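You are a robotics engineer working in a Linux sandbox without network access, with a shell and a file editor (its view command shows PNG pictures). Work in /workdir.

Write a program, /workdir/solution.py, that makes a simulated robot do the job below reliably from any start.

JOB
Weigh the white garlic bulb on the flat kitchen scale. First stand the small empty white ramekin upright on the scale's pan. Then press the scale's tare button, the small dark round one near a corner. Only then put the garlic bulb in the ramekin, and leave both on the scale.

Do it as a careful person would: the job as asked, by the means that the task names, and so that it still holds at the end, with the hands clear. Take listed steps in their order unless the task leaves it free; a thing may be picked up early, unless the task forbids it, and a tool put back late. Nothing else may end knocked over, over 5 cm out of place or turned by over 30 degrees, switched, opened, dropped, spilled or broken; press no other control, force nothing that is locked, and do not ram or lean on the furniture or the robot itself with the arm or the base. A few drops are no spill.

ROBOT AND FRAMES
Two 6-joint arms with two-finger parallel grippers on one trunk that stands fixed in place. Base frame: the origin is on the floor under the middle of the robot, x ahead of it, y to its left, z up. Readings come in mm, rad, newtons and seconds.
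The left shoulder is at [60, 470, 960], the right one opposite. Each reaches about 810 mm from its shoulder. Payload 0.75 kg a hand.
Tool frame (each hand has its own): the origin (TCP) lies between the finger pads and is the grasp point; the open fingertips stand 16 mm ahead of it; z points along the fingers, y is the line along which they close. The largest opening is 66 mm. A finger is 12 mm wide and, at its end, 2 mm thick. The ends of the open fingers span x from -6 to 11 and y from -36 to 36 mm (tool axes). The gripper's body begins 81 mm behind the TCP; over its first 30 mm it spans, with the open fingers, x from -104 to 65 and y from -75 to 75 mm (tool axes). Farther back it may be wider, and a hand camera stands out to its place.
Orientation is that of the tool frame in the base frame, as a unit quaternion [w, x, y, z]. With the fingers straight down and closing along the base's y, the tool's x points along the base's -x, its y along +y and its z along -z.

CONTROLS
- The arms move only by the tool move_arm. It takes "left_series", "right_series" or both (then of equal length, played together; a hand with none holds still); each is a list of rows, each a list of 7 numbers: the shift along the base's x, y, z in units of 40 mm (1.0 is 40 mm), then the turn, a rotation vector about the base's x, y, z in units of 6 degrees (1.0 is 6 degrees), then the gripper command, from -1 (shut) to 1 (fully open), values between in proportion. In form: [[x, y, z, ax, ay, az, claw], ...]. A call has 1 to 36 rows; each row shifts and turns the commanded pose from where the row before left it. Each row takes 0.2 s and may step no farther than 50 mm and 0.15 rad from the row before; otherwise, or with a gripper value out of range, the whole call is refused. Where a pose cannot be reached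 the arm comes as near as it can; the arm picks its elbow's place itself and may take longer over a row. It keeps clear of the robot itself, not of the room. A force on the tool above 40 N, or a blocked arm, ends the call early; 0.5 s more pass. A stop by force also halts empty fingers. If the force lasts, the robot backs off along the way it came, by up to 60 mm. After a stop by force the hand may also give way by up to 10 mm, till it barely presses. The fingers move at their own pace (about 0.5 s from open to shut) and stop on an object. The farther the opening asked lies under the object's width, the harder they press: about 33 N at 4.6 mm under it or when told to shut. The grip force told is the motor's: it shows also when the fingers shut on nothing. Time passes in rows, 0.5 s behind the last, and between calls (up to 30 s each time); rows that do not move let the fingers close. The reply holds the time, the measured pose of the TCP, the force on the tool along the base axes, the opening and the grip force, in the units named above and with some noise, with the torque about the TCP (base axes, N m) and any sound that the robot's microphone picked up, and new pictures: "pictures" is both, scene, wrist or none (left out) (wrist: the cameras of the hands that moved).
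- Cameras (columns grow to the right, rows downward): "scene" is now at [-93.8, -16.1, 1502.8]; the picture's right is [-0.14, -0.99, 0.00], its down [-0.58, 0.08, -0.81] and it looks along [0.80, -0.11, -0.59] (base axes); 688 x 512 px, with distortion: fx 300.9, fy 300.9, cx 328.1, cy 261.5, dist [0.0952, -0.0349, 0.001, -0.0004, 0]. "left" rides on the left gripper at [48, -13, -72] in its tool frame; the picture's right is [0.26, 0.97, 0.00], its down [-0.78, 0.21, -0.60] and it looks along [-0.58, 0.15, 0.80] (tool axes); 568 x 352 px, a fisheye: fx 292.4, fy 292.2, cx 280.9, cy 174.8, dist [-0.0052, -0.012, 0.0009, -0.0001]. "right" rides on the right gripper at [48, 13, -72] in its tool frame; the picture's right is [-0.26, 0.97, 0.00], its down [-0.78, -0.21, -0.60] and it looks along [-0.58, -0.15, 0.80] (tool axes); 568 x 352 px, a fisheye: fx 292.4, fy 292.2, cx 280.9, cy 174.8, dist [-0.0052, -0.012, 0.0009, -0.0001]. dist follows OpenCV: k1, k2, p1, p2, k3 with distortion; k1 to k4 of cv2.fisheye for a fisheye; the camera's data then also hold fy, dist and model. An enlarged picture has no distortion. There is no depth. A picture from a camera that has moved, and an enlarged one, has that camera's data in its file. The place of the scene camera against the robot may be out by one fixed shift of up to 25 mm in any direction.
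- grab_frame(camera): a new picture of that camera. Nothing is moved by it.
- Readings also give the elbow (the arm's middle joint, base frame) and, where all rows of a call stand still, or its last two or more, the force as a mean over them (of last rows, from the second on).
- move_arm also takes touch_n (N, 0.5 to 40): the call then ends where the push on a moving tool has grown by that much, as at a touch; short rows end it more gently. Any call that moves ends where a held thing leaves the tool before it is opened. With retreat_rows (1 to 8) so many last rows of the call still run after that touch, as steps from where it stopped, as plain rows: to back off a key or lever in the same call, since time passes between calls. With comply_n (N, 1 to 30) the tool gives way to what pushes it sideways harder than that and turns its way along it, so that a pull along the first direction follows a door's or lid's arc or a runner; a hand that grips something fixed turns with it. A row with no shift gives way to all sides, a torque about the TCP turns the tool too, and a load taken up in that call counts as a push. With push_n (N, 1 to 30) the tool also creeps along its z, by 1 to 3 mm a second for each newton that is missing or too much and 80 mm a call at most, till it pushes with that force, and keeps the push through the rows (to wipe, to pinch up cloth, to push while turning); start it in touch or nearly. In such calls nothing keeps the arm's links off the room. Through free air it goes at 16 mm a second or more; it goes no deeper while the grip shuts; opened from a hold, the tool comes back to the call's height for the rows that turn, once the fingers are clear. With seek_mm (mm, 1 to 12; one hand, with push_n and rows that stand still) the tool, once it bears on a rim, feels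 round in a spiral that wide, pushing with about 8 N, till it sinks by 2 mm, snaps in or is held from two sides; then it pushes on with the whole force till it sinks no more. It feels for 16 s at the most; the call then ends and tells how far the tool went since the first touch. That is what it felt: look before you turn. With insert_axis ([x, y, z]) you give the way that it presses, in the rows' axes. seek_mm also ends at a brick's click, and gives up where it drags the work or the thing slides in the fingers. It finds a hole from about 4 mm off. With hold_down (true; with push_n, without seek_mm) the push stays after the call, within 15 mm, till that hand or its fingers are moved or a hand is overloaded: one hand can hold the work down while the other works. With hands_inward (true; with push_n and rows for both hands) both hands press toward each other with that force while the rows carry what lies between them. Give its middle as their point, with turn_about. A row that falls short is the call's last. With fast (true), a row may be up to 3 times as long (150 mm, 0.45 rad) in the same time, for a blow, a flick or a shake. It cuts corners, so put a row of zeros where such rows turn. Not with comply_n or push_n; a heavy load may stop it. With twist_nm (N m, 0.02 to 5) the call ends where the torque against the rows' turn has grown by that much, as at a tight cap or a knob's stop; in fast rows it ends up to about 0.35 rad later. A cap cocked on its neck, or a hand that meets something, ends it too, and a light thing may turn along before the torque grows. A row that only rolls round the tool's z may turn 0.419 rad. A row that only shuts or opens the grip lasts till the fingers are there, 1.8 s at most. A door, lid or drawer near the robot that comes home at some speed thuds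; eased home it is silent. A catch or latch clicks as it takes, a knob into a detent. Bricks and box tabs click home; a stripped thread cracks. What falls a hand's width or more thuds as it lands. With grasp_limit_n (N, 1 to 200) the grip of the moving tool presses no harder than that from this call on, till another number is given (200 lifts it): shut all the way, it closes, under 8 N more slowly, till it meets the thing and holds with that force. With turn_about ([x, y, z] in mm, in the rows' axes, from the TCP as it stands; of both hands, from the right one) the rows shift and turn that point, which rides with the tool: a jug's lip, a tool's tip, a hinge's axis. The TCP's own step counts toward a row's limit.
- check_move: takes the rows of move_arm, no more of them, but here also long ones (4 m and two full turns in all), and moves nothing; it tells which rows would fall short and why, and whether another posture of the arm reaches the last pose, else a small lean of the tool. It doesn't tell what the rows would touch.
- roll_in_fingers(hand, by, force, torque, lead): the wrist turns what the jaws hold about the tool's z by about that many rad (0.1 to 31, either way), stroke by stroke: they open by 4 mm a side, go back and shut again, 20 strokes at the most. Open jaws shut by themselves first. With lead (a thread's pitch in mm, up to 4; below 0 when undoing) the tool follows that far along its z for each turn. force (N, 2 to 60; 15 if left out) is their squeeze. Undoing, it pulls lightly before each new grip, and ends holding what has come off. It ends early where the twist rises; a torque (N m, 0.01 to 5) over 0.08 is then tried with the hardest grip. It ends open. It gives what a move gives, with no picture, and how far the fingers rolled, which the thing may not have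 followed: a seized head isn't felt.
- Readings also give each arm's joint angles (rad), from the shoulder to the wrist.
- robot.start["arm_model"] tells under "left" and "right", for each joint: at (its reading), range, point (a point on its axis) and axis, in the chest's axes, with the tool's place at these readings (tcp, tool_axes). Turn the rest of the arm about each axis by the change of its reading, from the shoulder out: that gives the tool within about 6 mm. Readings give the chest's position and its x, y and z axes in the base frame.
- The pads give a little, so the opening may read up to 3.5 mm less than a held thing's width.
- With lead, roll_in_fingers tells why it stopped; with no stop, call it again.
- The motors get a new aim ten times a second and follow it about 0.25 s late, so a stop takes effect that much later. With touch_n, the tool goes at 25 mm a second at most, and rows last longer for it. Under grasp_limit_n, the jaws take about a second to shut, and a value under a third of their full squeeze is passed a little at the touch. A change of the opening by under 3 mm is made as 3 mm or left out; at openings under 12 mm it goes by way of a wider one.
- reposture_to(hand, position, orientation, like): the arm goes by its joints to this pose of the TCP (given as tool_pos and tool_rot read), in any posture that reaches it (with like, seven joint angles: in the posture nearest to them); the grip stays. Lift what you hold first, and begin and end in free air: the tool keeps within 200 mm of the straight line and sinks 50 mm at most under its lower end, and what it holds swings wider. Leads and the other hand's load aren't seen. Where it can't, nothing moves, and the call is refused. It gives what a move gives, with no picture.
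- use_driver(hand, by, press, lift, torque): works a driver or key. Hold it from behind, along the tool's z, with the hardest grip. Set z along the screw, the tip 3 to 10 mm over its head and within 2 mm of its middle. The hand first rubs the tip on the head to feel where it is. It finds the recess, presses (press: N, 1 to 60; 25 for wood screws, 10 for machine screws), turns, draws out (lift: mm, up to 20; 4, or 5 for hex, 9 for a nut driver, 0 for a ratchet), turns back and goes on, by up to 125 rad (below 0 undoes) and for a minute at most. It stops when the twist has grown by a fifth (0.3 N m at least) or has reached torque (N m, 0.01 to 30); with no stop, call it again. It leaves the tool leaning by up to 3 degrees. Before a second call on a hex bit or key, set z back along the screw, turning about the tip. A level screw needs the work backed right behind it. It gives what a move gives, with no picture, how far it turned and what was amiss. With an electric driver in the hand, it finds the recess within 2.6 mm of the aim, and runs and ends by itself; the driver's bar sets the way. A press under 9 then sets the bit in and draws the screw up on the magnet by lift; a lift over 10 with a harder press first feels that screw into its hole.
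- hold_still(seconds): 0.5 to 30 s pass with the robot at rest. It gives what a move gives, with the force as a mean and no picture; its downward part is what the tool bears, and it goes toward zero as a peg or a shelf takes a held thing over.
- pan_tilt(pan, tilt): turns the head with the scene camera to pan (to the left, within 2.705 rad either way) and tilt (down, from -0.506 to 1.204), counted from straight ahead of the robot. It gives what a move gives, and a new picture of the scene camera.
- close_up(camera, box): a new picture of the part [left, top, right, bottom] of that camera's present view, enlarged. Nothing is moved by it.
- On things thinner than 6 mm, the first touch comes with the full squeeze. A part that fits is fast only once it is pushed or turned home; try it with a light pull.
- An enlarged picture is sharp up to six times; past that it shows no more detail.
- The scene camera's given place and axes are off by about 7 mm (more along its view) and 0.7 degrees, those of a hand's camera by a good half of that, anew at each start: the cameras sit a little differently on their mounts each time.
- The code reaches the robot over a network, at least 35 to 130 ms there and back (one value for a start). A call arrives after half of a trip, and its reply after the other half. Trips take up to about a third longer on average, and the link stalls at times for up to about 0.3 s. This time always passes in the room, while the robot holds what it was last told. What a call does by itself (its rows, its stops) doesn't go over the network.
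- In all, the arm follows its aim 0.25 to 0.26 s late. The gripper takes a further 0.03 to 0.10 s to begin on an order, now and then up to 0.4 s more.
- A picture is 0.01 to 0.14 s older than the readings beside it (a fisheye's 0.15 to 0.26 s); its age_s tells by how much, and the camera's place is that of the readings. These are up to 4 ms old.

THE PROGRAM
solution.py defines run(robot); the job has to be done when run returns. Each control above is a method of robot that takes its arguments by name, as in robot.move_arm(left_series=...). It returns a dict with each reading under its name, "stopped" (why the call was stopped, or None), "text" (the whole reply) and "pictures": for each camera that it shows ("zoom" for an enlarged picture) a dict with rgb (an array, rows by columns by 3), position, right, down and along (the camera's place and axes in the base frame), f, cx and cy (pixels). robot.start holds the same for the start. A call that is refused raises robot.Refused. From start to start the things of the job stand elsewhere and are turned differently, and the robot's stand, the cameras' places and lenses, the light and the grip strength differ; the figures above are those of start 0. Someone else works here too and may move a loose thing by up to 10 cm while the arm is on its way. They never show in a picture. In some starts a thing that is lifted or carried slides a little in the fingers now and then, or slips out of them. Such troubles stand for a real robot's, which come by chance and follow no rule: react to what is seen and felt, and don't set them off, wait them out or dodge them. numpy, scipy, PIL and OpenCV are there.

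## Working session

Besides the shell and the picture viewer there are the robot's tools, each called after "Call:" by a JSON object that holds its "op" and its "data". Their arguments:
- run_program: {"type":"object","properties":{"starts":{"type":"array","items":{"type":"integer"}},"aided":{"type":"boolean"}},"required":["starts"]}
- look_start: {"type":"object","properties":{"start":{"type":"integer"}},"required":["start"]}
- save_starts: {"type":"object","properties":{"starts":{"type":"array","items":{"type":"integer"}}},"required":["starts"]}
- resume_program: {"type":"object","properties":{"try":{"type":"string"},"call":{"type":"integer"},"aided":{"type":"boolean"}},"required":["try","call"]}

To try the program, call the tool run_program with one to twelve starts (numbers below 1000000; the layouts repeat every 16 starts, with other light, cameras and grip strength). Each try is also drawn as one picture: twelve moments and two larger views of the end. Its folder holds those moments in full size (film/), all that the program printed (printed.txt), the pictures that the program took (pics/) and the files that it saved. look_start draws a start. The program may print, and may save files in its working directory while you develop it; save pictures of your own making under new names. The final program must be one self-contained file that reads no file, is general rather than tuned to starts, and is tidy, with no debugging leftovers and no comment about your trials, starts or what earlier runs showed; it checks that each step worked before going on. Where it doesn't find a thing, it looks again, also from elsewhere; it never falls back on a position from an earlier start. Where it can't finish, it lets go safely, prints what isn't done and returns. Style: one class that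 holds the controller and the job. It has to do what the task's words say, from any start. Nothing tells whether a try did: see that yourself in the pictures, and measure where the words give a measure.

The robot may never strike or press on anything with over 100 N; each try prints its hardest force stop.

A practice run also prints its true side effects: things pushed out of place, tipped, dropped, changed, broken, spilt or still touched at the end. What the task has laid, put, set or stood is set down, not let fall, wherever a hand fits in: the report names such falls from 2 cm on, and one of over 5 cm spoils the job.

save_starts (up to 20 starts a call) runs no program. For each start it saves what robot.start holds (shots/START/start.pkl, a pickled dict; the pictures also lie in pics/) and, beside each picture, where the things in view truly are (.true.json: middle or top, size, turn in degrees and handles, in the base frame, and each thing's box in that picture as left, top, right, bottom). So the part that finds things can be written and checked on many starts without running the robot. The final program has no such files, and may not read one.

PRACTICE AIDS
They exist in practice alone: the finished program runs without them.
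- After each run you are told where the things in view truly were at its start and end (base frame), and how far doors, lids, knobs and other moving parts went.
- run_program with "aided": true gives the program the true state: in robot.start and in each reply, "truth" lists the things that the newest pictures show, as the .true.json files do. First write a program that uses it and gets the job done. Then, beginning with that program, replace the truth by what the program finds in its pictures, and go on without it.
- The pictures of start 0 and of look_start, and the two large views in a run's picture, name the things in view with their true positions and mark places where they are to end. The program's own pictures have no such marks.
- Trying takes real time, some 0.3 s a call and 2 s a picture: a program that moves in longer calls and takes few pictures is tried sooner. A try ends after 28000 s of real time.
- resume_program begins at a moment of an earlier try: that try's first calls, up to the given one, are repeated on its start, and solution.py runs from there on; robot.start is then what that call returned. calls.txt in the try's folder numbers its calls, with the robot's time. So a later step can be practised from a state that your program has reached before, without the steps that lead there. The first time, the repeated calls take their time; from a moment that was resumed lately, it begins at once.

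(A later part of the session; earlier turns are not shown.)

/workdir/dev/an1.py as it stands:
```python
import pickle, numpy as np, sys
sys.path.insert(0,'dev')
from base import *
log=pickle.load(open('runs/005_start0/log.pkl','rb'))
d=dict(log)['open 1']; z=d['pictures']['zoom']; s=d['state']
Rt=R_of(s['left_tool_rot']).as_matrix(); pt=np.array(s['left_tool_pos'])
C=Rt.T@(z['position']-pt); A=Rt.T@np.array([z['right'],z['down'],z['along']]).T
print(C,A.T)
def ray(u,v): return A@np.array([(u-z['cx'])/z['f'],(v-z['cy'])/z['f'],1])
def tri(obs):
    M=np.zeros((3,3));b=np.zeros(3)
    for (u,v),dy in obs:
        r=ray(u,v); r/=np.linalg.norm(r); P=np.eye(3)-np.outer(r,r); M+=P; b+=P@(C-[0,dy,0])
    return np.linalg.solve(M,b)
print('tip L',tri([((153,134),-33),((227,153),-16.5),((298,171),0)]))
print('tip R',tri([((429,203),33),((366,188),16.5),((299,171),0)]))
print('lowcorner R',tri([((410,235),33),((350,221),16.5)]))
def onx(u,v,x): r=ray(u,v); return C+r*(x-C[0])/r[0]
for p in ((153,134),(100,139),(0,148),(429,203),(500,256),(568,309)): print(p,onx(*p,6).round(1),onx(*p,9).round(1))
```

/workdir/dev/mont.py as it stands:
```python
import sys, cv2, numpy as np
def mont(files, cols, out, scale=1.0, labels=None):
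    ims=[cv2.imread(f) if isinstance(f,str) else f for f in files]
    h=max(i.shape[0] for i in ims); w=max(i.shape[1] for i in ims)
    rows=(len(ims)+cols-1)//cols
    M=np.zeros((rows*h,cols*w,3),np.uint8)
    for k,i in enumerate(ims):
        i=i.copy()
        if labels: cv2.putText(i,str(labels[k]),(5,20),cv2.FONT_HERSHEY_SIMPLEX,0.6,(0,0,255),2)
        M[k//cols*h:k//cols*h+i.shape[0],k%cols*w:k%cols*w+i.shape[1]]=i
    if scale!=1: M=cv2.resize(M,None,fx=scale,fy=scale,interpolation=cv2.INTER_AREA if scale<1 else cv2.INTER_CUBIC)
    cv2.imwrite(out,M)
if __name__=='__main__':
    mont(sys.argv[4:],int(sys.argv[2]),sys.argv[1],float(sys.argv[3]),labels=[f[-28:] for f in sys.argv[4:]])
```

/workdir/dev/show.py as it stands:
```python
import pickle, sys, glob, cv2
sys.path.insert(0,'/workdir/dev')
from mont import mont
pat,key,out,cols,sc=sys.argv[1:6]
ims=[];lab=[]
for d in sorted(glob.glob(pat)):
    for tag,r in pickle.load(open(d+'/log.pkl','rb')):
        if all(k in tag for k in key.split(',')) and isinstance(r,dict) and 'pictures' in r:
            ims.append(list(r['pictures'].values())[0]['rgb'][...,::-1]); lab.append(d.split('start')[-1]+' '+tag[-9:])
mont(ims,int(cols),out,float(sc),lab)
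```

View /workdir/dev/m1.png

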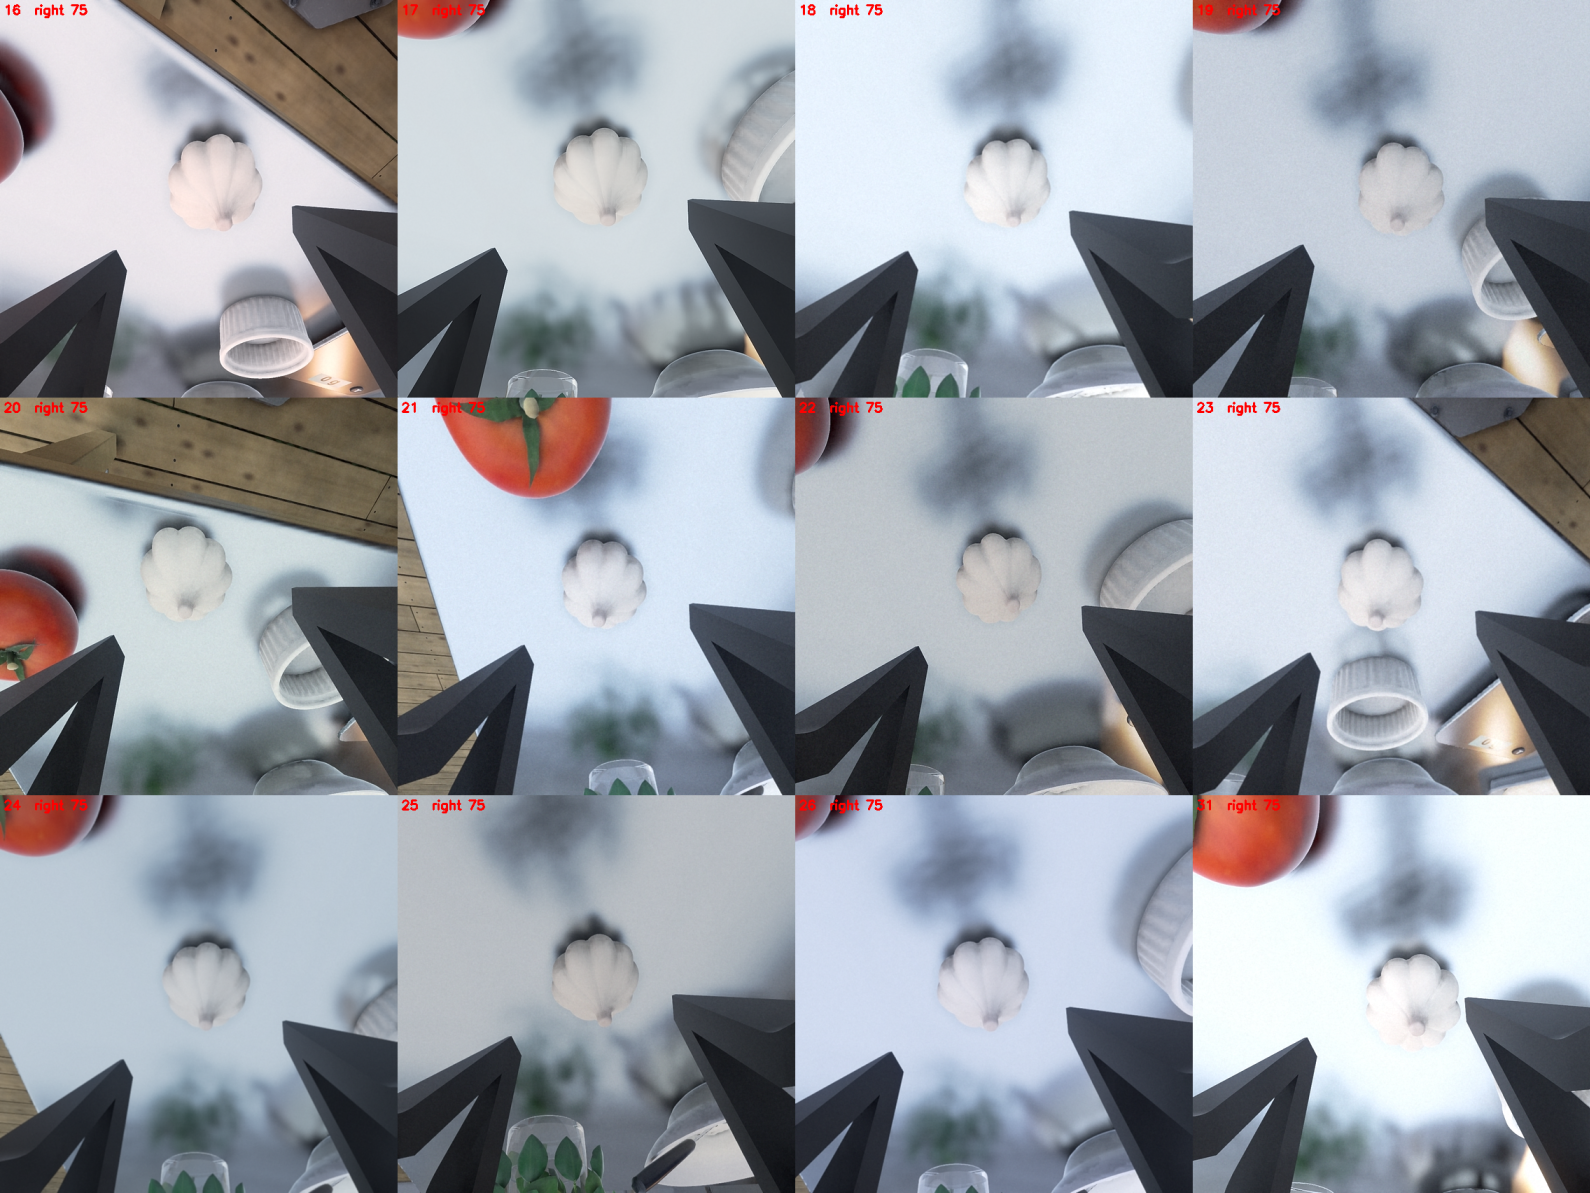

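View /workdir/dev/m2.png

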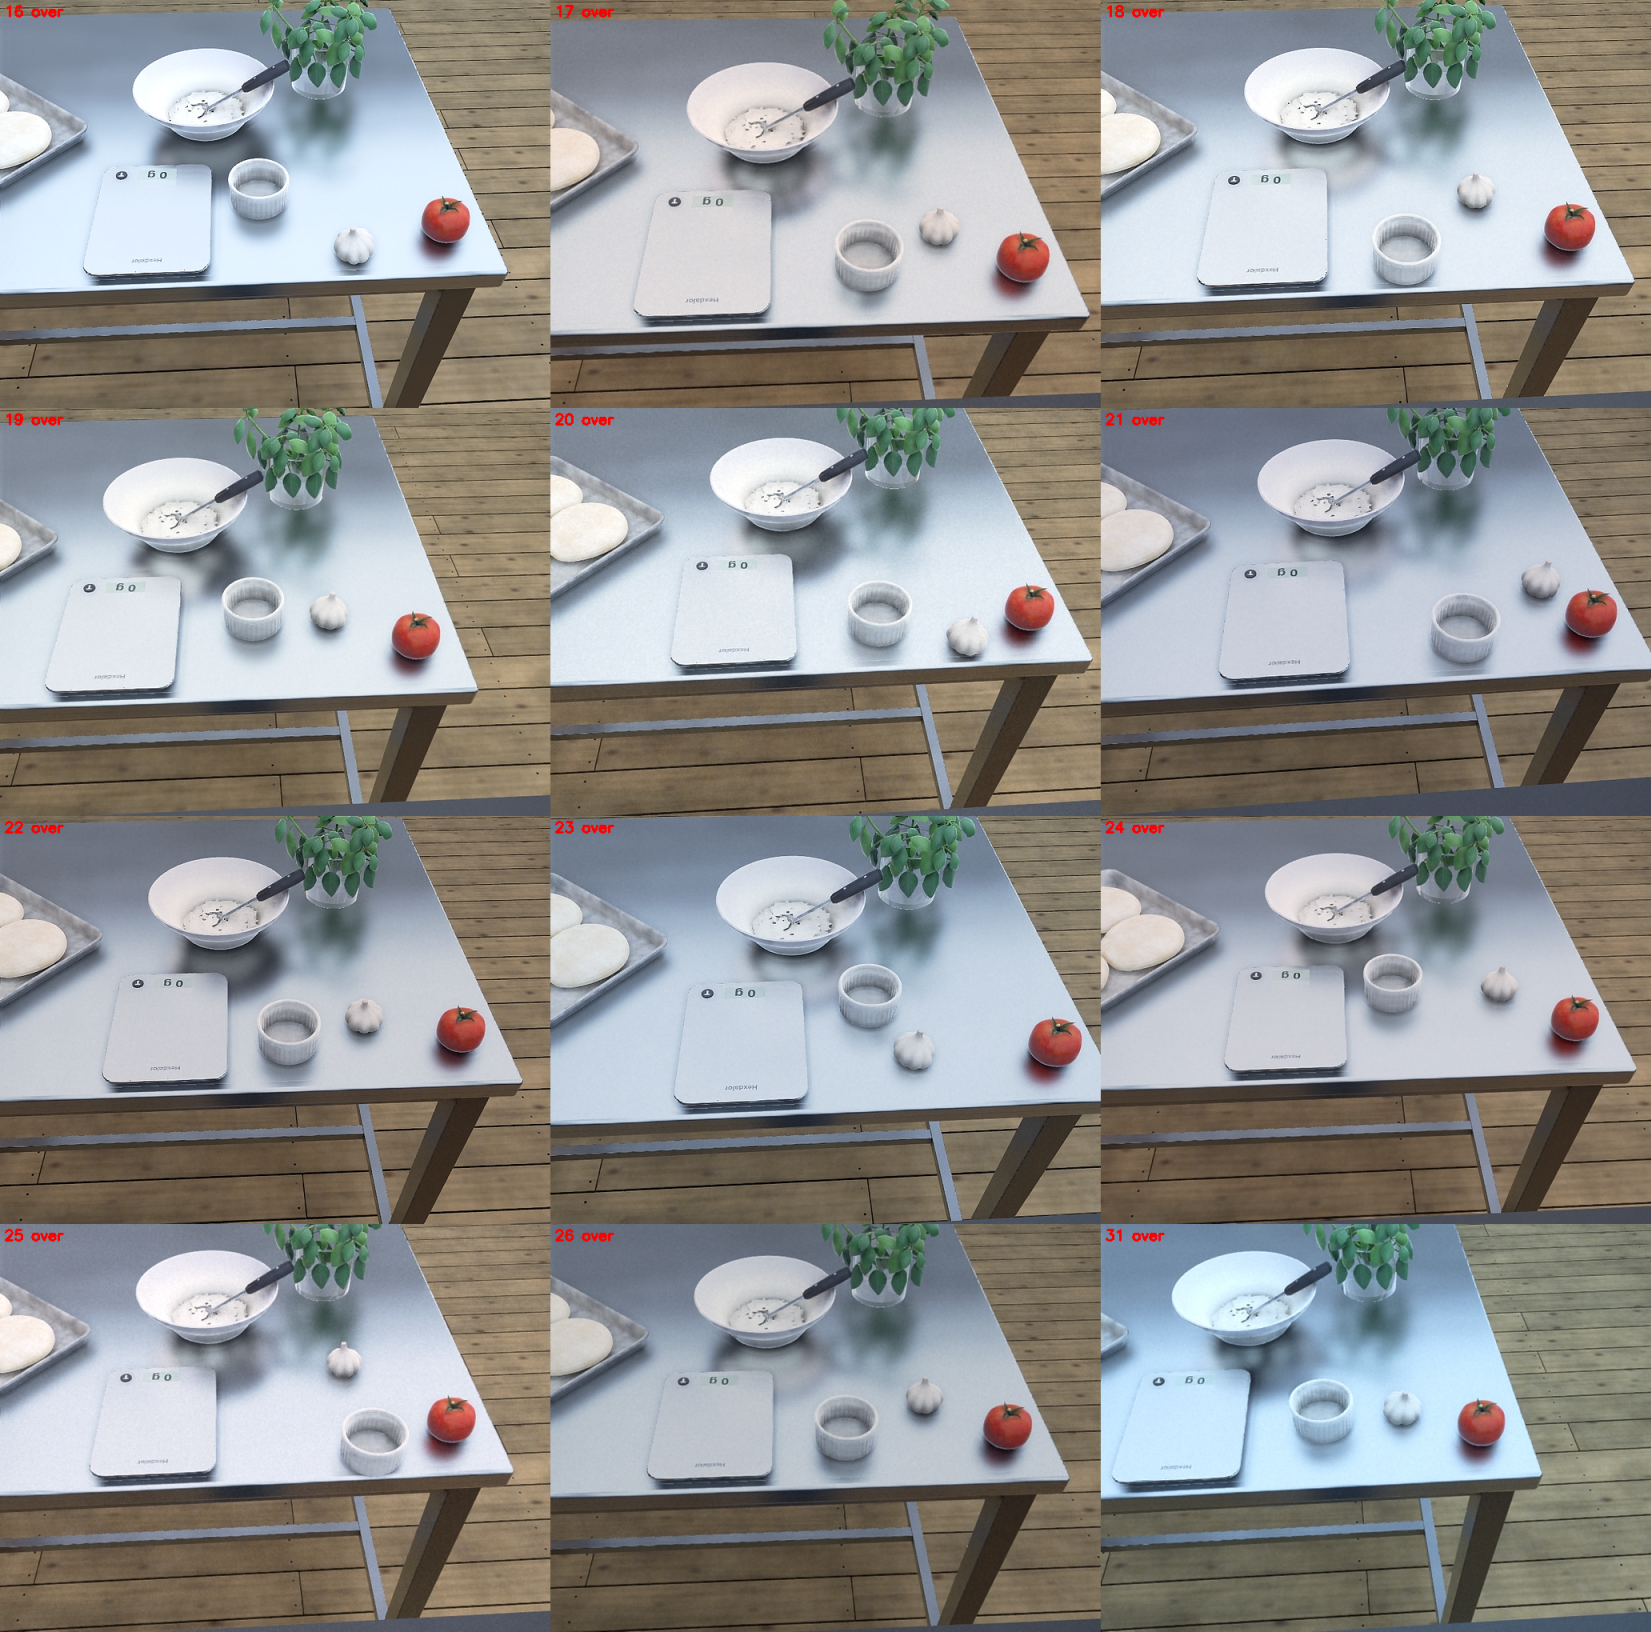

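```bash
cd /workdir; cat >> dev/an1.py <<'E'
def plane(a,b): n=np.cross(ray(*a),ray(*b)); return n/np.linalg.norm(n)
N=[plane((153,134),(0,148)),plane((227,153),(0,200)),plane((298,171),(135,245))]
N+=[n*[1,-1,1] for n in (plane((429,203),(568,309)),plane((366,188),(568,312)),plane((299,171),(500,322)))]
d=np.linalg.svd(np.array(N))[2][-1]; print('outer edge dir',d/d[2],np.linalg.svd(np.array(N))[1])
E
python3 dev/an1.py | tail -1
cat > dev/geo.py <<'E'
import pickle, numpy as np, sys, glob, cv2
sys.path.insert(0,'/workdir/dev')
from base import *
from mont import mont
np.set_printoptions(suppress=True,linewidth=200,precision=2)
def axes(p): return np.array([p['right'],p['down'],p['along']])
def proj(p,X):
    d=(np.asarray(X)-p['position'])@axes(p).T
    return np.stack([p['cx']+p['f']*d[...,0]/d[...,2],p['cy']+p['f']*d[...,1]/d[...,2]],-1)
def rect(p,c,z,half,res):
    g=np.arange(-half,half,res); X=np.stack(np.broadcast_arrays(c[0]-g[:,None],c[1]-g[None,:],z),-1)
    return cv2.remap(p['rgb'],proj(p,X).astype(np.float32),None,cv2.INTER_CUBIC)
def load(d): return pickle.load(open(d+'/log.pkl','rb'))
if __name__=='__main__':
    L=dict(load('runs/006_start17')); T=L['over']['T']
    a=rect(L['H kitchen scale']['pictures']['zoom'],T['kitchen scale']['centre'],918,140,0.4)
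    b=rect(L['H ramekin']['pictures']['zoom'],T['ramekin']['centre'],946,87.5,0.25)
    c=rect(L['H garlic bulb']['pictures']['zoom'],T['garlic bulb']['centre'],922,70,0.2)
    for im in (a,b,c):
        cv2.drawMarker(im,(350,350),(255,0,0))
    mont([i[...,::-1] for i in (a,b,c)],3,'dev/m1.png')
E
python3 dev/geo.py; python3 dev/show.py 'runs/006_*' 'W ramekin,75' dev/m2.png 4 0.7
```

```text
outer edge dir [-0.10723407  0.56798039  1.        ] [2.42489576 0.33173285 0.09916591]
```

View /workdir/dev/m1.png

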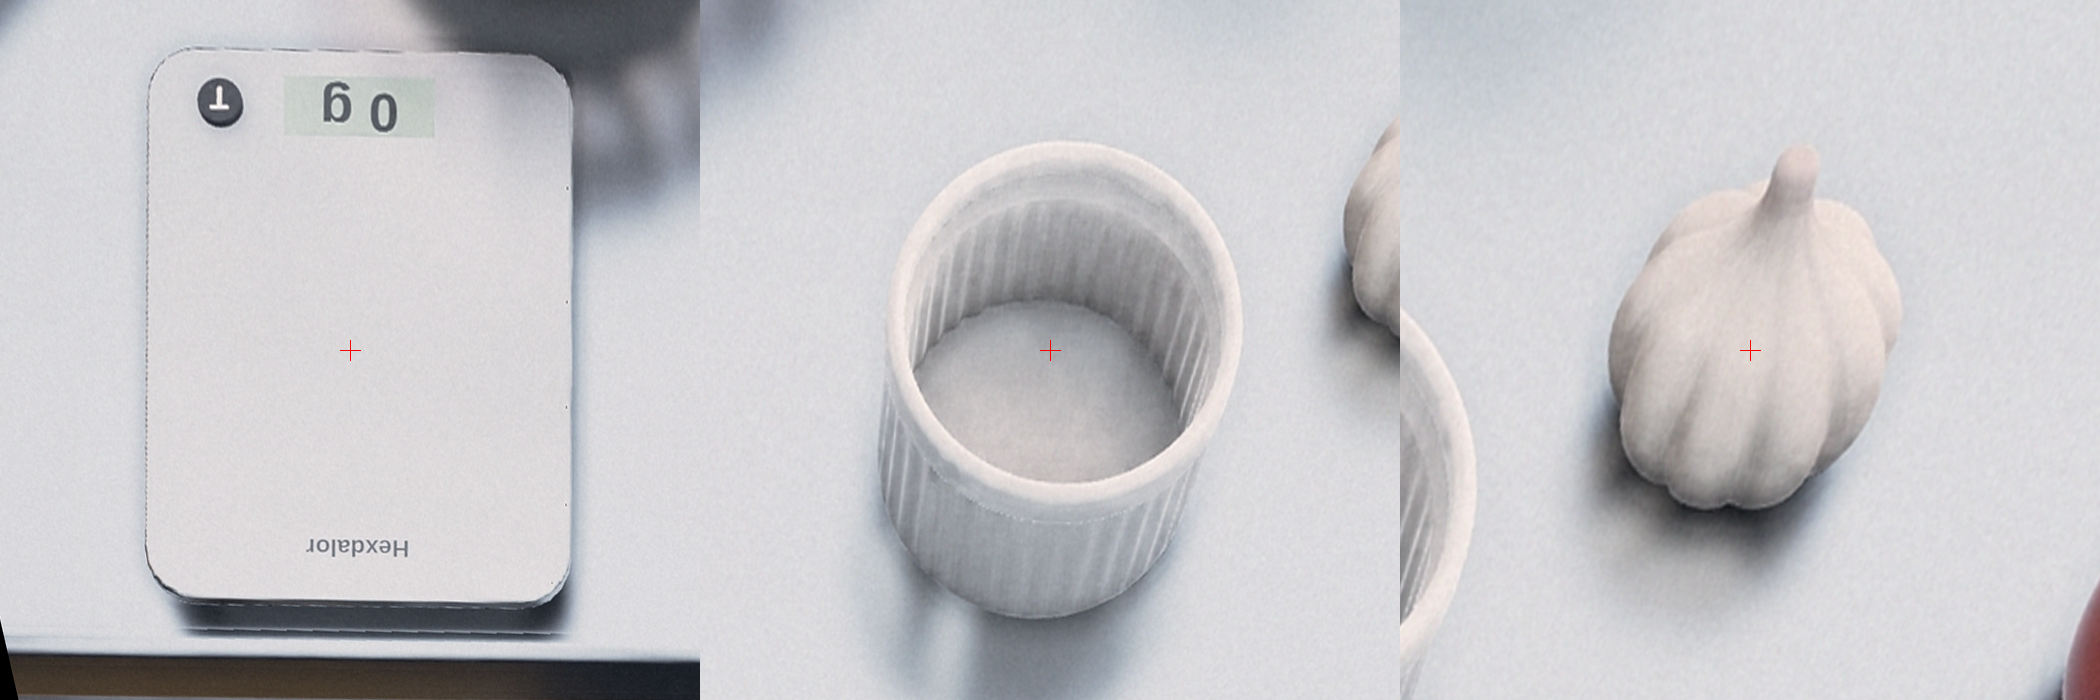

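View /workdir/dev/m2.png

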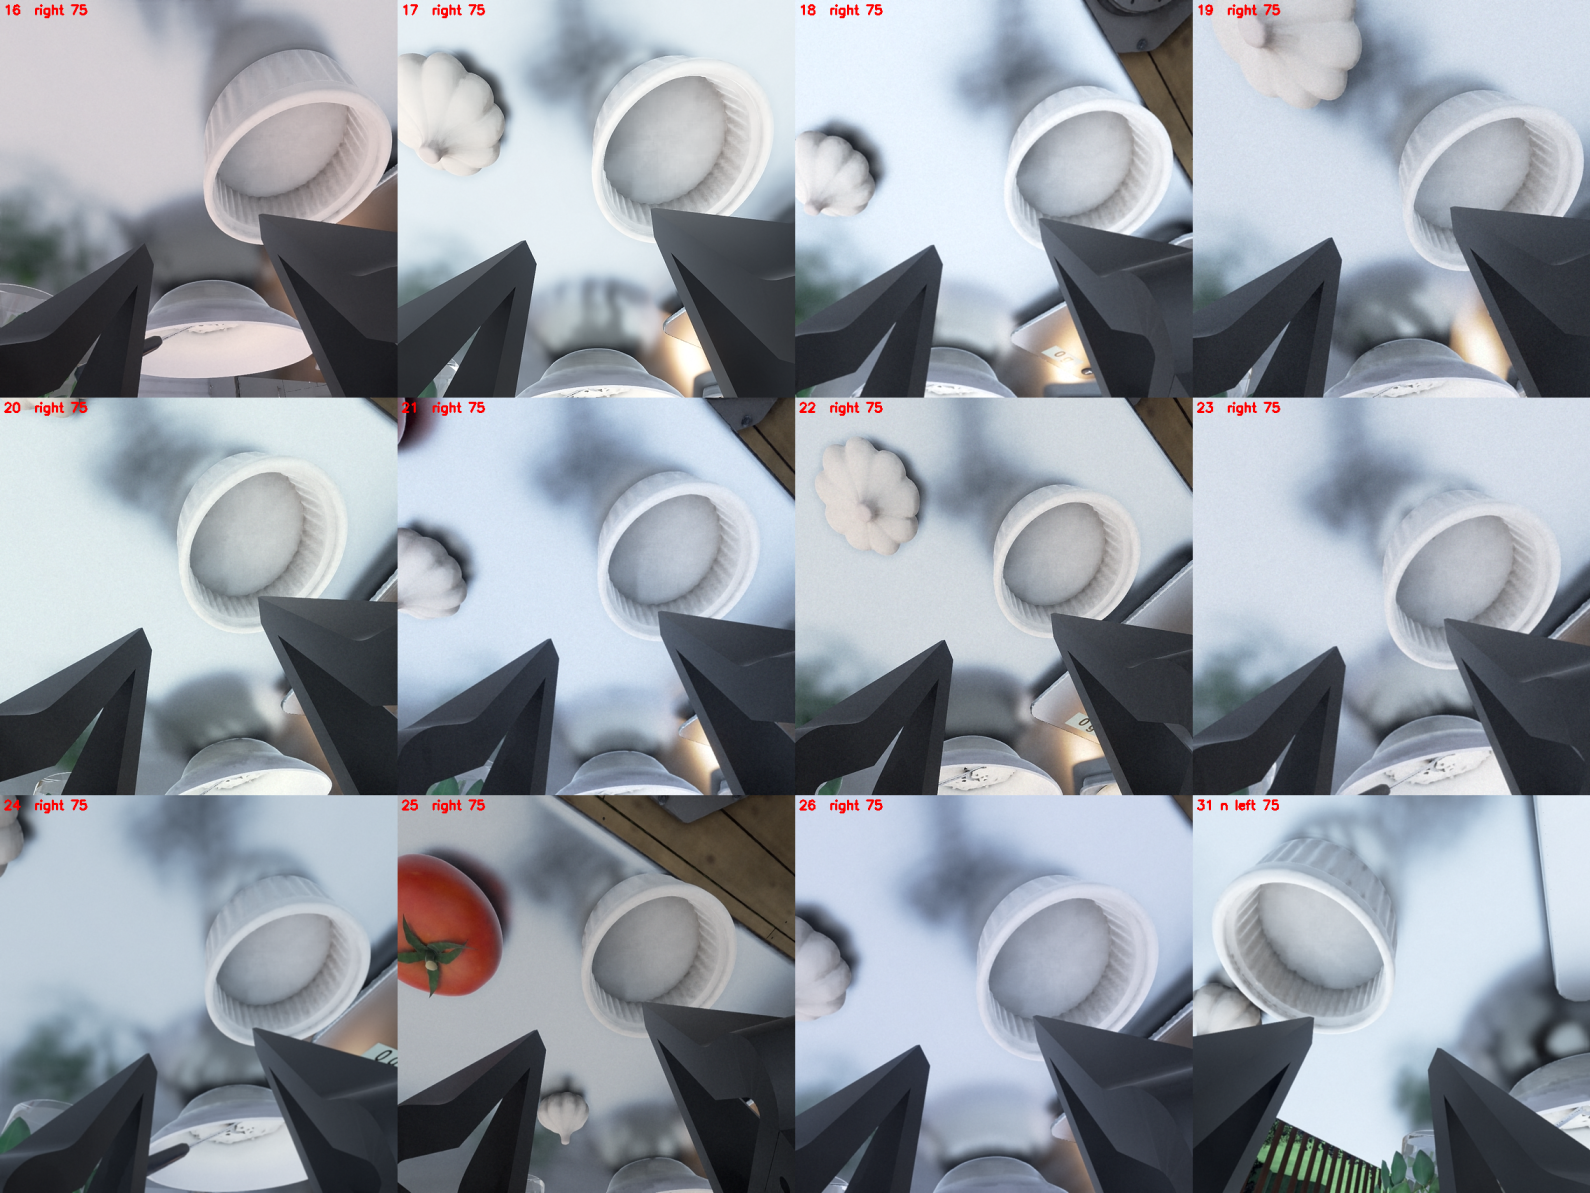

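```bash
cd /workdir; cat > dev/vis.py <<'E'
from types import SimpleNamespace
import cv2, numpy as np
from scipy.spatial.transform import Rotation
UP=np.array([0.,0.,1.])
def unit(v): return v/np.linalg.norm(v,axis=-1,keepdims=True)
def blur(im,s): return cv2.GaussianBlur(im,(0,0),s)
def gradients(im,s):
    im=blur(im,s)
    return cv2.Sobel(im,cv2.CV_32F,1,0,scale=1/8),cv2.Sobel(im,cv2.CV_32F,0,1,scale=1/8)
def make_view(pic,shift=0.):
    lab=cv2.cvtColor(pic['rgb'].astype(np.float32)/255,cv2.COLOR_RGB2LAB)
    w=lab*np.float32([1,1.5,1.5])
    gx,gy=gradients(w,0.9); wx,wy=gradients(w,3.0)
    fine=np.sqrt((gx*gx+gy*gy).sum(2)); wide=np.sqrt((wx*wx+wy*wy).sum(2))
    noise=np.percentile(fine,25)+0.05
    sharp=np.maximum(fine-wide-0.7*noise,0)**2
    strength=sharp/(sharp+(1.5*noise)**2)
    edges=np.dstack([(gx*gx-gy*gy).sum(2),2*(gx*gy).sum(2)])*(strength/(fine**2+1e-9))[...,None]
    return SimpleNamespace(eye=np.array(pic['position'])+shift,axes=np.array([pic['right'],pic['down'],pic['along']]),f=pic['f'],centre=np.array([pic['cx'],pic['cy']]),lab=lab,edges=edges.astype(np.float32),rgb=pic['rgb'])
def project(view,X):
    d=(X-view.eye)@view.axes.T
    return view.centre+view.f*d[...,:2]/np.maximum(d[...,2:],1.)
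def sample(im,px):
    flat=px.reshape(-1,px.shape[-2],2).astype(np.float32)
    return cv2.remap(im,flat,None,cv2.INTER_LINEAR).reshape(px.shape[:-1]+im.shape[2:])
def ring(r,z,a):
    return np.stack([r*np.cos(a),r*np.sin(a),np.full_like(a,z)],-1),np.stack([-np.sin(a),np.cos(a),0*a],-1)
def line(a,b,n):
    a,b=np.array(a,float),np.array(b,float)
    return a+(b-a)*((np.arange(n)+.5)/n)[:,None],np.tile(unit(b-a),(n,1))
def join(*parts): return tuple(np.concatenate(x) for x in zip(*parts))
def turns(n,half=np.pi,mid=0.): return mid+half*((np.arange(n)+.5)/n*2-1)
RP=dict(R=41.7,z=43.2,t=2.7,Rb=39.,zb=2.,Rf=35.,zf=7.,Rs=42.)
def ramekin_outline(eye,P=RP):
    parts=[]
    for side,a in ((1,turns(44,2.2,np.pi)),(-1,turns(40,1.9))):
        p,t=ring(P['R'],P['z'],a); n=unit(np.cross(t,eye-p))
        parts.append((p+side*P['t']*n,t))
    p,t=ring(P['Rb'],P['zb'],turns(24,1.15)); s=(P['z']-p[:,2:])/(eye[2]-p[:,2:]); q=p+(eye-p)*s
    keep=np.hypot(q[:,0],q[:,1])>P['R']+P['t']+2; parts.append((p[keep],t[keep]))
    p,t=ring(P['Rf'],P['zf'],turns(36)); s=(P['z']-p[:,2:])/(eye[2]-p[:,2:]); q=p+(eye-p)*s
    keep=np.hypot(q[:,0],q[:,1])<P['R']-P['t']-2; parts.append((p[keep],t[keep]))
    return join(*parts)
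GP=dict(a=26.5,c=21.,z=21.)
def garlic_outline(eye,P=GP):
    ax=np.array([P['a'],P['a'],P['c']]); mid=P['z']*UP
    e=(eye-mid)/ax; d=np.linalg.norm(e); e=e/d
    u=unit(np.cross(e,[0,1,0])); v=np.cross(e,u); a=turns(64)[:,None]
    p=e/d+np.sqrt(1-1/d**2)*(u*np.cos(a)+v*np.sin(a))
    return mid+p*ax,unit((v*np.cos(a)-u*np.sin(a))*ax)
BUTTON=np.array([86.,55.,21.])
def button_outline(eye):
    p,t=ring(9.,0,turns(24)); p[:,2]=np.where(p[:,:2]@eye[:2]>0,-2.5,0)
    return p,t
def scale_outline(eye):
    parts=[]
    for sx,sy in ((1,1),(-1,1),(-1,-1),(1,-1)):
        p,t=ring(20,18,turns(4,np.pi/4,np.arctan2(sy,sx))); parts.append((p+[90*sx,65*sy,0],t))
    for s in (1,-1):
        parts+=[line([-90,85*s,18],[90,85*s,18],22),line([110*s,-65,18],[110*s,65,18],16),
                line([87+12*s,-30,18],[87+12*s,30,18],10),line([75,30*s,18],[99,30*s,18],5)]
    p,t=button_outline(eye-BUTTON)
    return join(*parts,(p+BUTTON,t))
def rotations(view,poses,round_):
    yaw=np.arctan2(view.eye[1]-poses[:,1],view.eye[0]-poses[:,0]) if round_ else poses[:,5]
    return (Rotation.from_rotvec(poses[:,3:]*[1,1,0])*Rotation.from_rotvec(yaw[:,None]*UP)).as_matrix()
def outline_px(view,outline,poses,about,round_):
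    R0=rotations(view,about[None],round_)[0]
    p,t=outline((view.eye-about[:3])@R0)
    M=(view.axes@rotations(view,poses,round_)).transpose(0,2,1).astype(np.float32)
    P=p.astype(np.float32)@M+((poses[:,:3]-view.eye)@view.axes.T).astype(np.float32)[:,None]; T=t.astype(np.float32)@M
    xy=P[...,:2]/np.maximum(P[...,2:],1)
    return view.centre.astype(np.float32)+np.float32(view.f)*xy,T[...,:2]-xy*T[...,2:]
def edge_field(view,about,slack):
    s=max(slack*view.f/((about[:3]-view.eye)@view.axes[2]),0.5)
    return blur(view.edges,s)*np.float32(np.hypot(1,s/1.2))
def match(view,field,outline,poses,about,round_):
    out=[]
    for k in range(0,len(poses),4000):
        px,t=outline_px(view,outline,poses[k:k+4000],about,round_)
        e=sample(field,px); tx,ty=t[...,0],t[...,1]
        out.append(np.minimum((e[...,0]*(ty*ty-tx*tx)-2*e[...,1]*tx*ty)/(tx*tx+ty*ty+1e-9),1).mean(1))
    return np.concatenate(out)
def refine(view,outline,pose,spread,slacks,round_,prior=None,n=400,seed=0):
    rng=np.random.default_rng(seed)
    free=np.array(spread)>0
    L=np.diag(np.array(spread,float))
    for slack in slacks:
        field=edge_field(view,pose,slack)
        for _ in range(5):
            steps=rng.standard_normal((n,6))@L.T; steps[0]=0
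            poses=pose+steps
            s=match(view,field,outline,poses,pose,round_)
            if prior is not None: s=s-0.01*(((poses-prior[0])/prior[1])**2).sum(1)
            best=np.argsort(-s)[:n//12]
            C=steps[best].T@steps[best]/len(best)
            L=np.linalg.cholesky(C+np.eye(6)*1e-12)
            pose=poses[best].mean(0)
        L=L*1.5
    return pose,match(view,field,outline,pose[None],pose,round_)[0]
def grid(about,*spans):
    g=np.stack(np.meshgrid(*[np.arange(-h,h+1e-6,s) if h else [0.] for h,s in spans],indexing='ij'),-1).reshape(-1,len(spans))
    poses=np.tile(about,(len(g),1)); poses[:,:len(spans)]+=g
    return poses
def peaks(poses,s,count,apart):
    out=[]; s=s.copy()
    for _ in range(count):
        k=np.argmax(s); out.append(poses[k]); s[np.linalg.norm(poses[:,:2]-poses[k,:2],axis=1)<apart]=-9
    return out
def draw(view,outline,pose,round_,im=None,col=(0,0,255)):
    im=view.rgb[...,::-1].copy() if im is None else im
    for p in outline_px(view,outline,pose[None],pose,round_)[0][0]: cv2.circle(im,(int(p[0]*16),int(p[1]*16)),16,col,-1,shift=4)
    return im
E
cat > dev/t1.py <<'E'
from geo import *
from vis import *
import time
ims=[]
for d in sorted(glob.glob('runs/006_*')):
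    L=dict(load(d)); T=L['over']['T']; o=d[-2:]
    for n,ol,rd in (('kitchen scale',scale_outline,False),('ramekin',ramekin_outline,True),('garlic bulb',garlic_outline,True)):
        v=make_view(L['H '+n]['pictures']['zoom']); t0=np.r_[T[n]['centre'][:2],900,0,0,0]
        P=grid(t0,(40,2),(40,2)); s=match(v,edge_field(v,t0,2),ol,P,t0,rd)
        p,sc=refine(v,ol,P[s.argmax()],[6,2,6,0,0,0 if rd else .02],(2,1,0.5) if 'gar' not in n else (2,1.5),rd)
        o+=f' | {n[:4]} {(p-t0)[:3].round(1)} {np.degrees(p[5]):.1f} {sc:.2f}'
        if d[-2:] in('17','31'): ims.append(draw(v,ol,p,rd))
        if d[-2:]=='25': ims.append(np.dstack([(np.linalg.norm(v.edges,axis=2)*255).astype(np.uint8)]*3))
    print(o)
mont(ims,3,'dev/m1.png',0.9)
E
time python3 dev/t1.py
```

```text
16 | kitc [-13.6  13.  -17.7] 0.1 0.86 | rame [-38.3  12.1   6.5] 0.0 0.58 | garl [-39.   17.4   8. ] -0.0 0.84
17 | kitc [ 9.8 -3.4  0.4] -0.4 0.77 | rame [-2.8 -1.6 12.8] -0.0 0.44 | garl [-12.2   5.   14.5] 0.0 0.69
18 | kitc [  5.7 -11.3   0. ] 0.3 0.82 | rame [ -7.  -10.5  17. ] -0.0 0.48 | garl [-18.5  -3.2  19.7] 0.0 0.68
19 | kitc [ 19.9   8.6 -10.5] 0.0 0.80 | rame [3.1 7.6 5.6] 0.0 0.51 | garl [-5.2 12.2  7.9] 0.0 0.68
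20 | kitc [-2.3 11.3  6.3] 0.6 0.63 | rame [-15.1  14.2  22.2] -0.0 0.39 | garl [-18.6  19.4  23.4] -0.0 0.47
21 | kitc [12.8  8.4 23.2] 1.7 0.66 | rame [ 3.9 13.8 40. ] -0.0 0.50 | garl [-1.3 21.4 40.9] 0.0 0.67
22 | kitc [ -4.2 -13.3 -11.4] -0.4 0.81 | rame [-20.9 -12.7   5.9] -0.0 0.49 | garl [-39.4  -4.3  16.3] -0.0 0.73
23 | kitc [-14.9  -2.6  21.3] 0.5 0.62 | rame [-28.3   2.4  34.7] -0.0 0.52 | garl [-31.6   5.3  35.6] 0.0 0.65
24 | kitc [ 15.9  10.8 -11.6] -0.1 0.80 | rame [-3.5 11.7  6.3] 0.0 0.59 | garl [-18.2  21.5  12.9] -0.0 0.76
25 | kitc [ 2.9  1.2 12.3] 0.8 0.65 | rame [-9.   7.4 28.5] -0.0 0.36 | garl [-18.3   9.2  27.9] -0.0 0.70
26 | kitc [ 5.7 -6.7  1.8] -0.2 0.76 | rame [-11.   -5.5  19. ] 0.0 0.41 | garl [-19.3   0.2  19. ] 0.0 0.62
31 | kitc [-9.8  1.  21. ] 1.4 0.66 | rame [-22.1   4.2  36.1] -0.0 0.60 | garl [-34.4  10.5  43.5] 0.0 0.70
real	0m5.816s
user	0m5.577s
sys	0m0.372s
```

View /workdir/dev/m1.png

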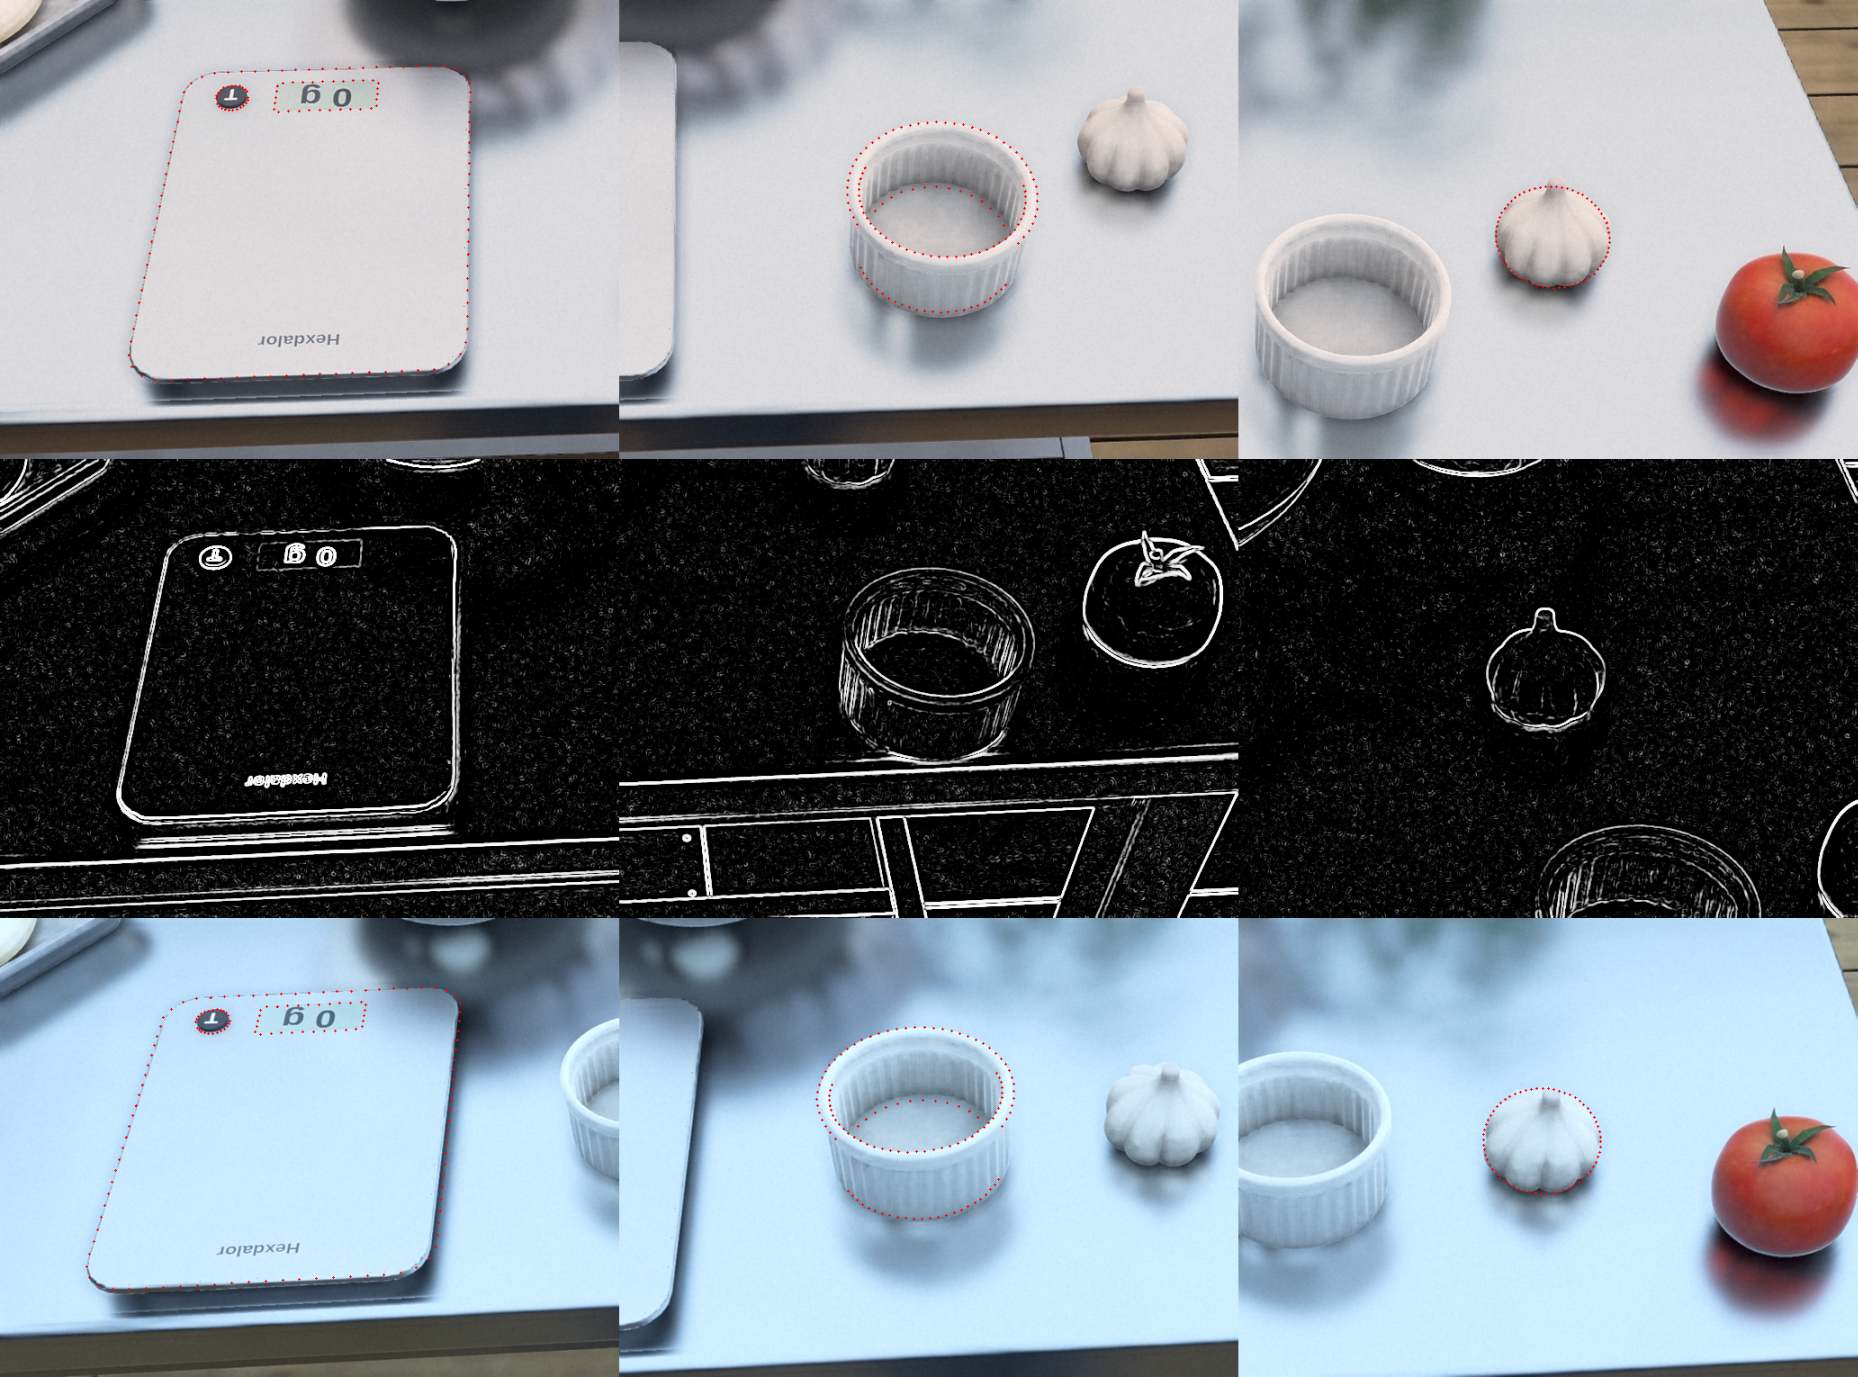

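```bash
cd /workdir; python3 - <<'E'
s=open('dev/vis.py').read()
s=s.replace("""def refine(view,outline,pose,spread,slacks,round_,prior=None,n=400,seed=0):
    rng=np.random.default_rng(seed)
    free=np.array(spread)>0
    L=np.diag(np.array(spread,float))
""","""def refine(view,outline,pose,spread,slacks,round_,prior=None,n=400,seed=0,depth=0.):
    rng=np.random.default_rng(seed)
    ray=np.r_[unit(pose[:3]+25*UP-view.eye),0,0,0]*depth
    L=np.linalg.cholesky(np.diag(np.array(spread,float)**2+1e-12)+np.outer(ray,ray))
""")
open('dev/vis.py','w').write(s)
E
cat > dev/t2.py <<'E'
from geo import *
from vis import *
import vis
from scipy.optimize import minimize
D=[]
for d in sorted(glob.glob('runs/006_*')):
    L=dict(load(d)); T=L['over']['T']
    v=make_view(L['H kitchen scale']['pictures']['zoom']); t0=np.r_[T['kitchen scale']['centre'][:2],900,0,0,0]
    P=grid(t0,(40,2),(40,2)); s=match(v,edge_field(v,t0,2),scale_outline,P,t0,False)
    p,sc=refine(v,scale_outline,P[s.argmax()],[2,2,2,0.01,0.01,.02],(2,1,0.5,0.3),False,depth=25)
    R=rotations(v,p[None],False)[0]
    print(d[-2:],(p-t0)[:3],np.degrees(p[3:]),sc)
    D.append((L,T,p-t0))
for n,ol,PP in (('ramekin',ramekin_outline,vis.RP),('garlic bulb',garlic_outline,vis.GP)):
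    V=[make_view(L['H '+n]['pictures']['zoom']) for L,T,e in D]
    sl=(2,1,0.5) if n=='ramekin' else (2,1.2)
    for it in range(3):
        poses=[]
        for v,(L,T,e) in zip(V,D):
            t0=np.r_[T[n]['centre'][:2],900,0,0,0]+np.r_[e[:3],0,0,0]
            P=grid(t0,(16,1),(16,1)); s=match(v,edge_field(v,t0,2),ol,P,t0,True)
            p,sc=refine(v,ol,P[s.argmax()],[2,2,0,0,0,0],sl,True); poses.append((p,t0,sc))
        F=[edge_field(v,p[0],sl[-1]) for v,p in zip(V,poses)]
        keys=[k for k in PP if k!='Rs']
        def cost(x):
            Q=dict(zip(keys,x))
            # the mean place is pinned to the truth
            return -np.mean([match(v,f,lambda e:ol(e,Q),(p[0]-mean)[None],p[0],True)[0] for v,f,p in zip(V,F,poses)])
        mean=np.mean([p[0]-p[1] for p in poses],0)*[1,1,0,0,0,0]; print(n,'mean off',mean[:2],'score',np.mean([p[2] for p in poses]))
        x0=np.array([PP[k] for k in keys])
        r=minimize(cost,x0,method='Nelder-Mead',options=dict(initial_simplex=np.vstack([x0,x0+np.eye(len(x0))*1.0]),maxfev=500))
        PP.update(zip(keys,r.x.round(2))); print({k:float(v) for k,v in PP.items()},r.fun)
    print(np.array([(p[0]-p[1])[:2] for p in poses]).T)
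E
time python3 dev/t2.py
```

```text
16 [-17.24  12.48 -13.81] [0.34 0.74 0.04] 0.8979609
17 [12.84 -2.72 -2.97] [ 1.03 -0.38 -0.01] 0.7849757
18 [  5.48 -11.23   0.29] [ 0.14 -0.    0.28] 0.8188232
19 [ 20.68   8.8  -11.44] [0.76 0.05 0.22] 0.81102645
20 [ 1.04 12.06  3.24] [ 0.35 -0.55  0.65] 0.70659167
21 [18.5  10.19 17.45] [-0.38 -0.9   1.14] 0.8238956
22 [ -2.86 -13.11 -12.58] [ 0.31 -0.08 -0.36] 0.7946313
23 [-7.05 -0.46 13.24] [ 0.13 -1.11  0.21] 0.8131627
24 [14.02 10.77 -9.59] [ 0.08  0.39 -0.05] 0.8069775
25 [8.83 2.99 6.55] [-0.05 -0.82  0.48] 0.70437264
26 [ 8.78 -6.4  -1.13] [ 0.11 -0.42 -0.  ] 0.73175734
31 [-0.78  5.36 12.35] [ 0.13 -1.13  0.99] 0.7427705
ramekin mean off [-2.39 -1.8 ] score 0.3322165
{'R': 41.2, 'z': 42.67, 't': 4.3, 'Rb': 37.35, 'zb': -4.71, 'Rf': 38.71, 'zf': 10.1, 'Rs': 42.0} -0.347586989402771
ramekin mean off [-1.91 -1.14] score 0.432488
{'R': 42.98, 'z': 44.09, 't': 3.75, 'Rb': 38.36, 'zb': -4.76, 'Rf': 37.48, 'zf': 9.7, 'Rs': 42.0} -0.443770170211792
ramekin mean off [-0.25 -1.23] score 0.5048997
{'R': 42.92, 'z': 43.68, 't': 4.01, 'Rb': 39.06, 'zb': -2.69, 'Rf': 37.54, 'zf': 9.46, 'Rs': 42.0} -0.4496770203113556
[[-1.3  -4.11 -0.21 -2.09  0.93  4.9  -2.35  0.96 -1.64  1.07 -1.66  2.52]
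 [-0.57 -1.58 -1.15 -1.06 -1.45 -2.6  -1.44 -0.1  -1.34 -1.99 -1.53  0.1 ]]
garlic bulb mean off [-4.12  0.28] score 0.5352048
{'a': 27.18, 'c': 22.75, 'z': 17.47} -0.5453638434410095
garlic bulb mean off [-0.29 -1.21] score 0.625349
{'a': 27.21, 'c': 22.94, 'z': 17.49} -0.5622158646583557
garlic bulb mean off [-0.29 -1.21] score 0.629172
{'a': 27.2, 'c': 22.95, 'z': 17.45} -0.5626189112663269
[[-0.73 -6.24 -0.59 -3.35  1.74  9.52 -4.35 -1.78 -3.24  4.09 -1.86  3.28]
 [-1.68  0.44  0.15 -1.55 -2.6  -3.53 -1.06 -1.69 -0.46 -1.   -1.62  0.1 ]]
real	0m13.698s
user	0m13.288s
sys	0m0.697s
```

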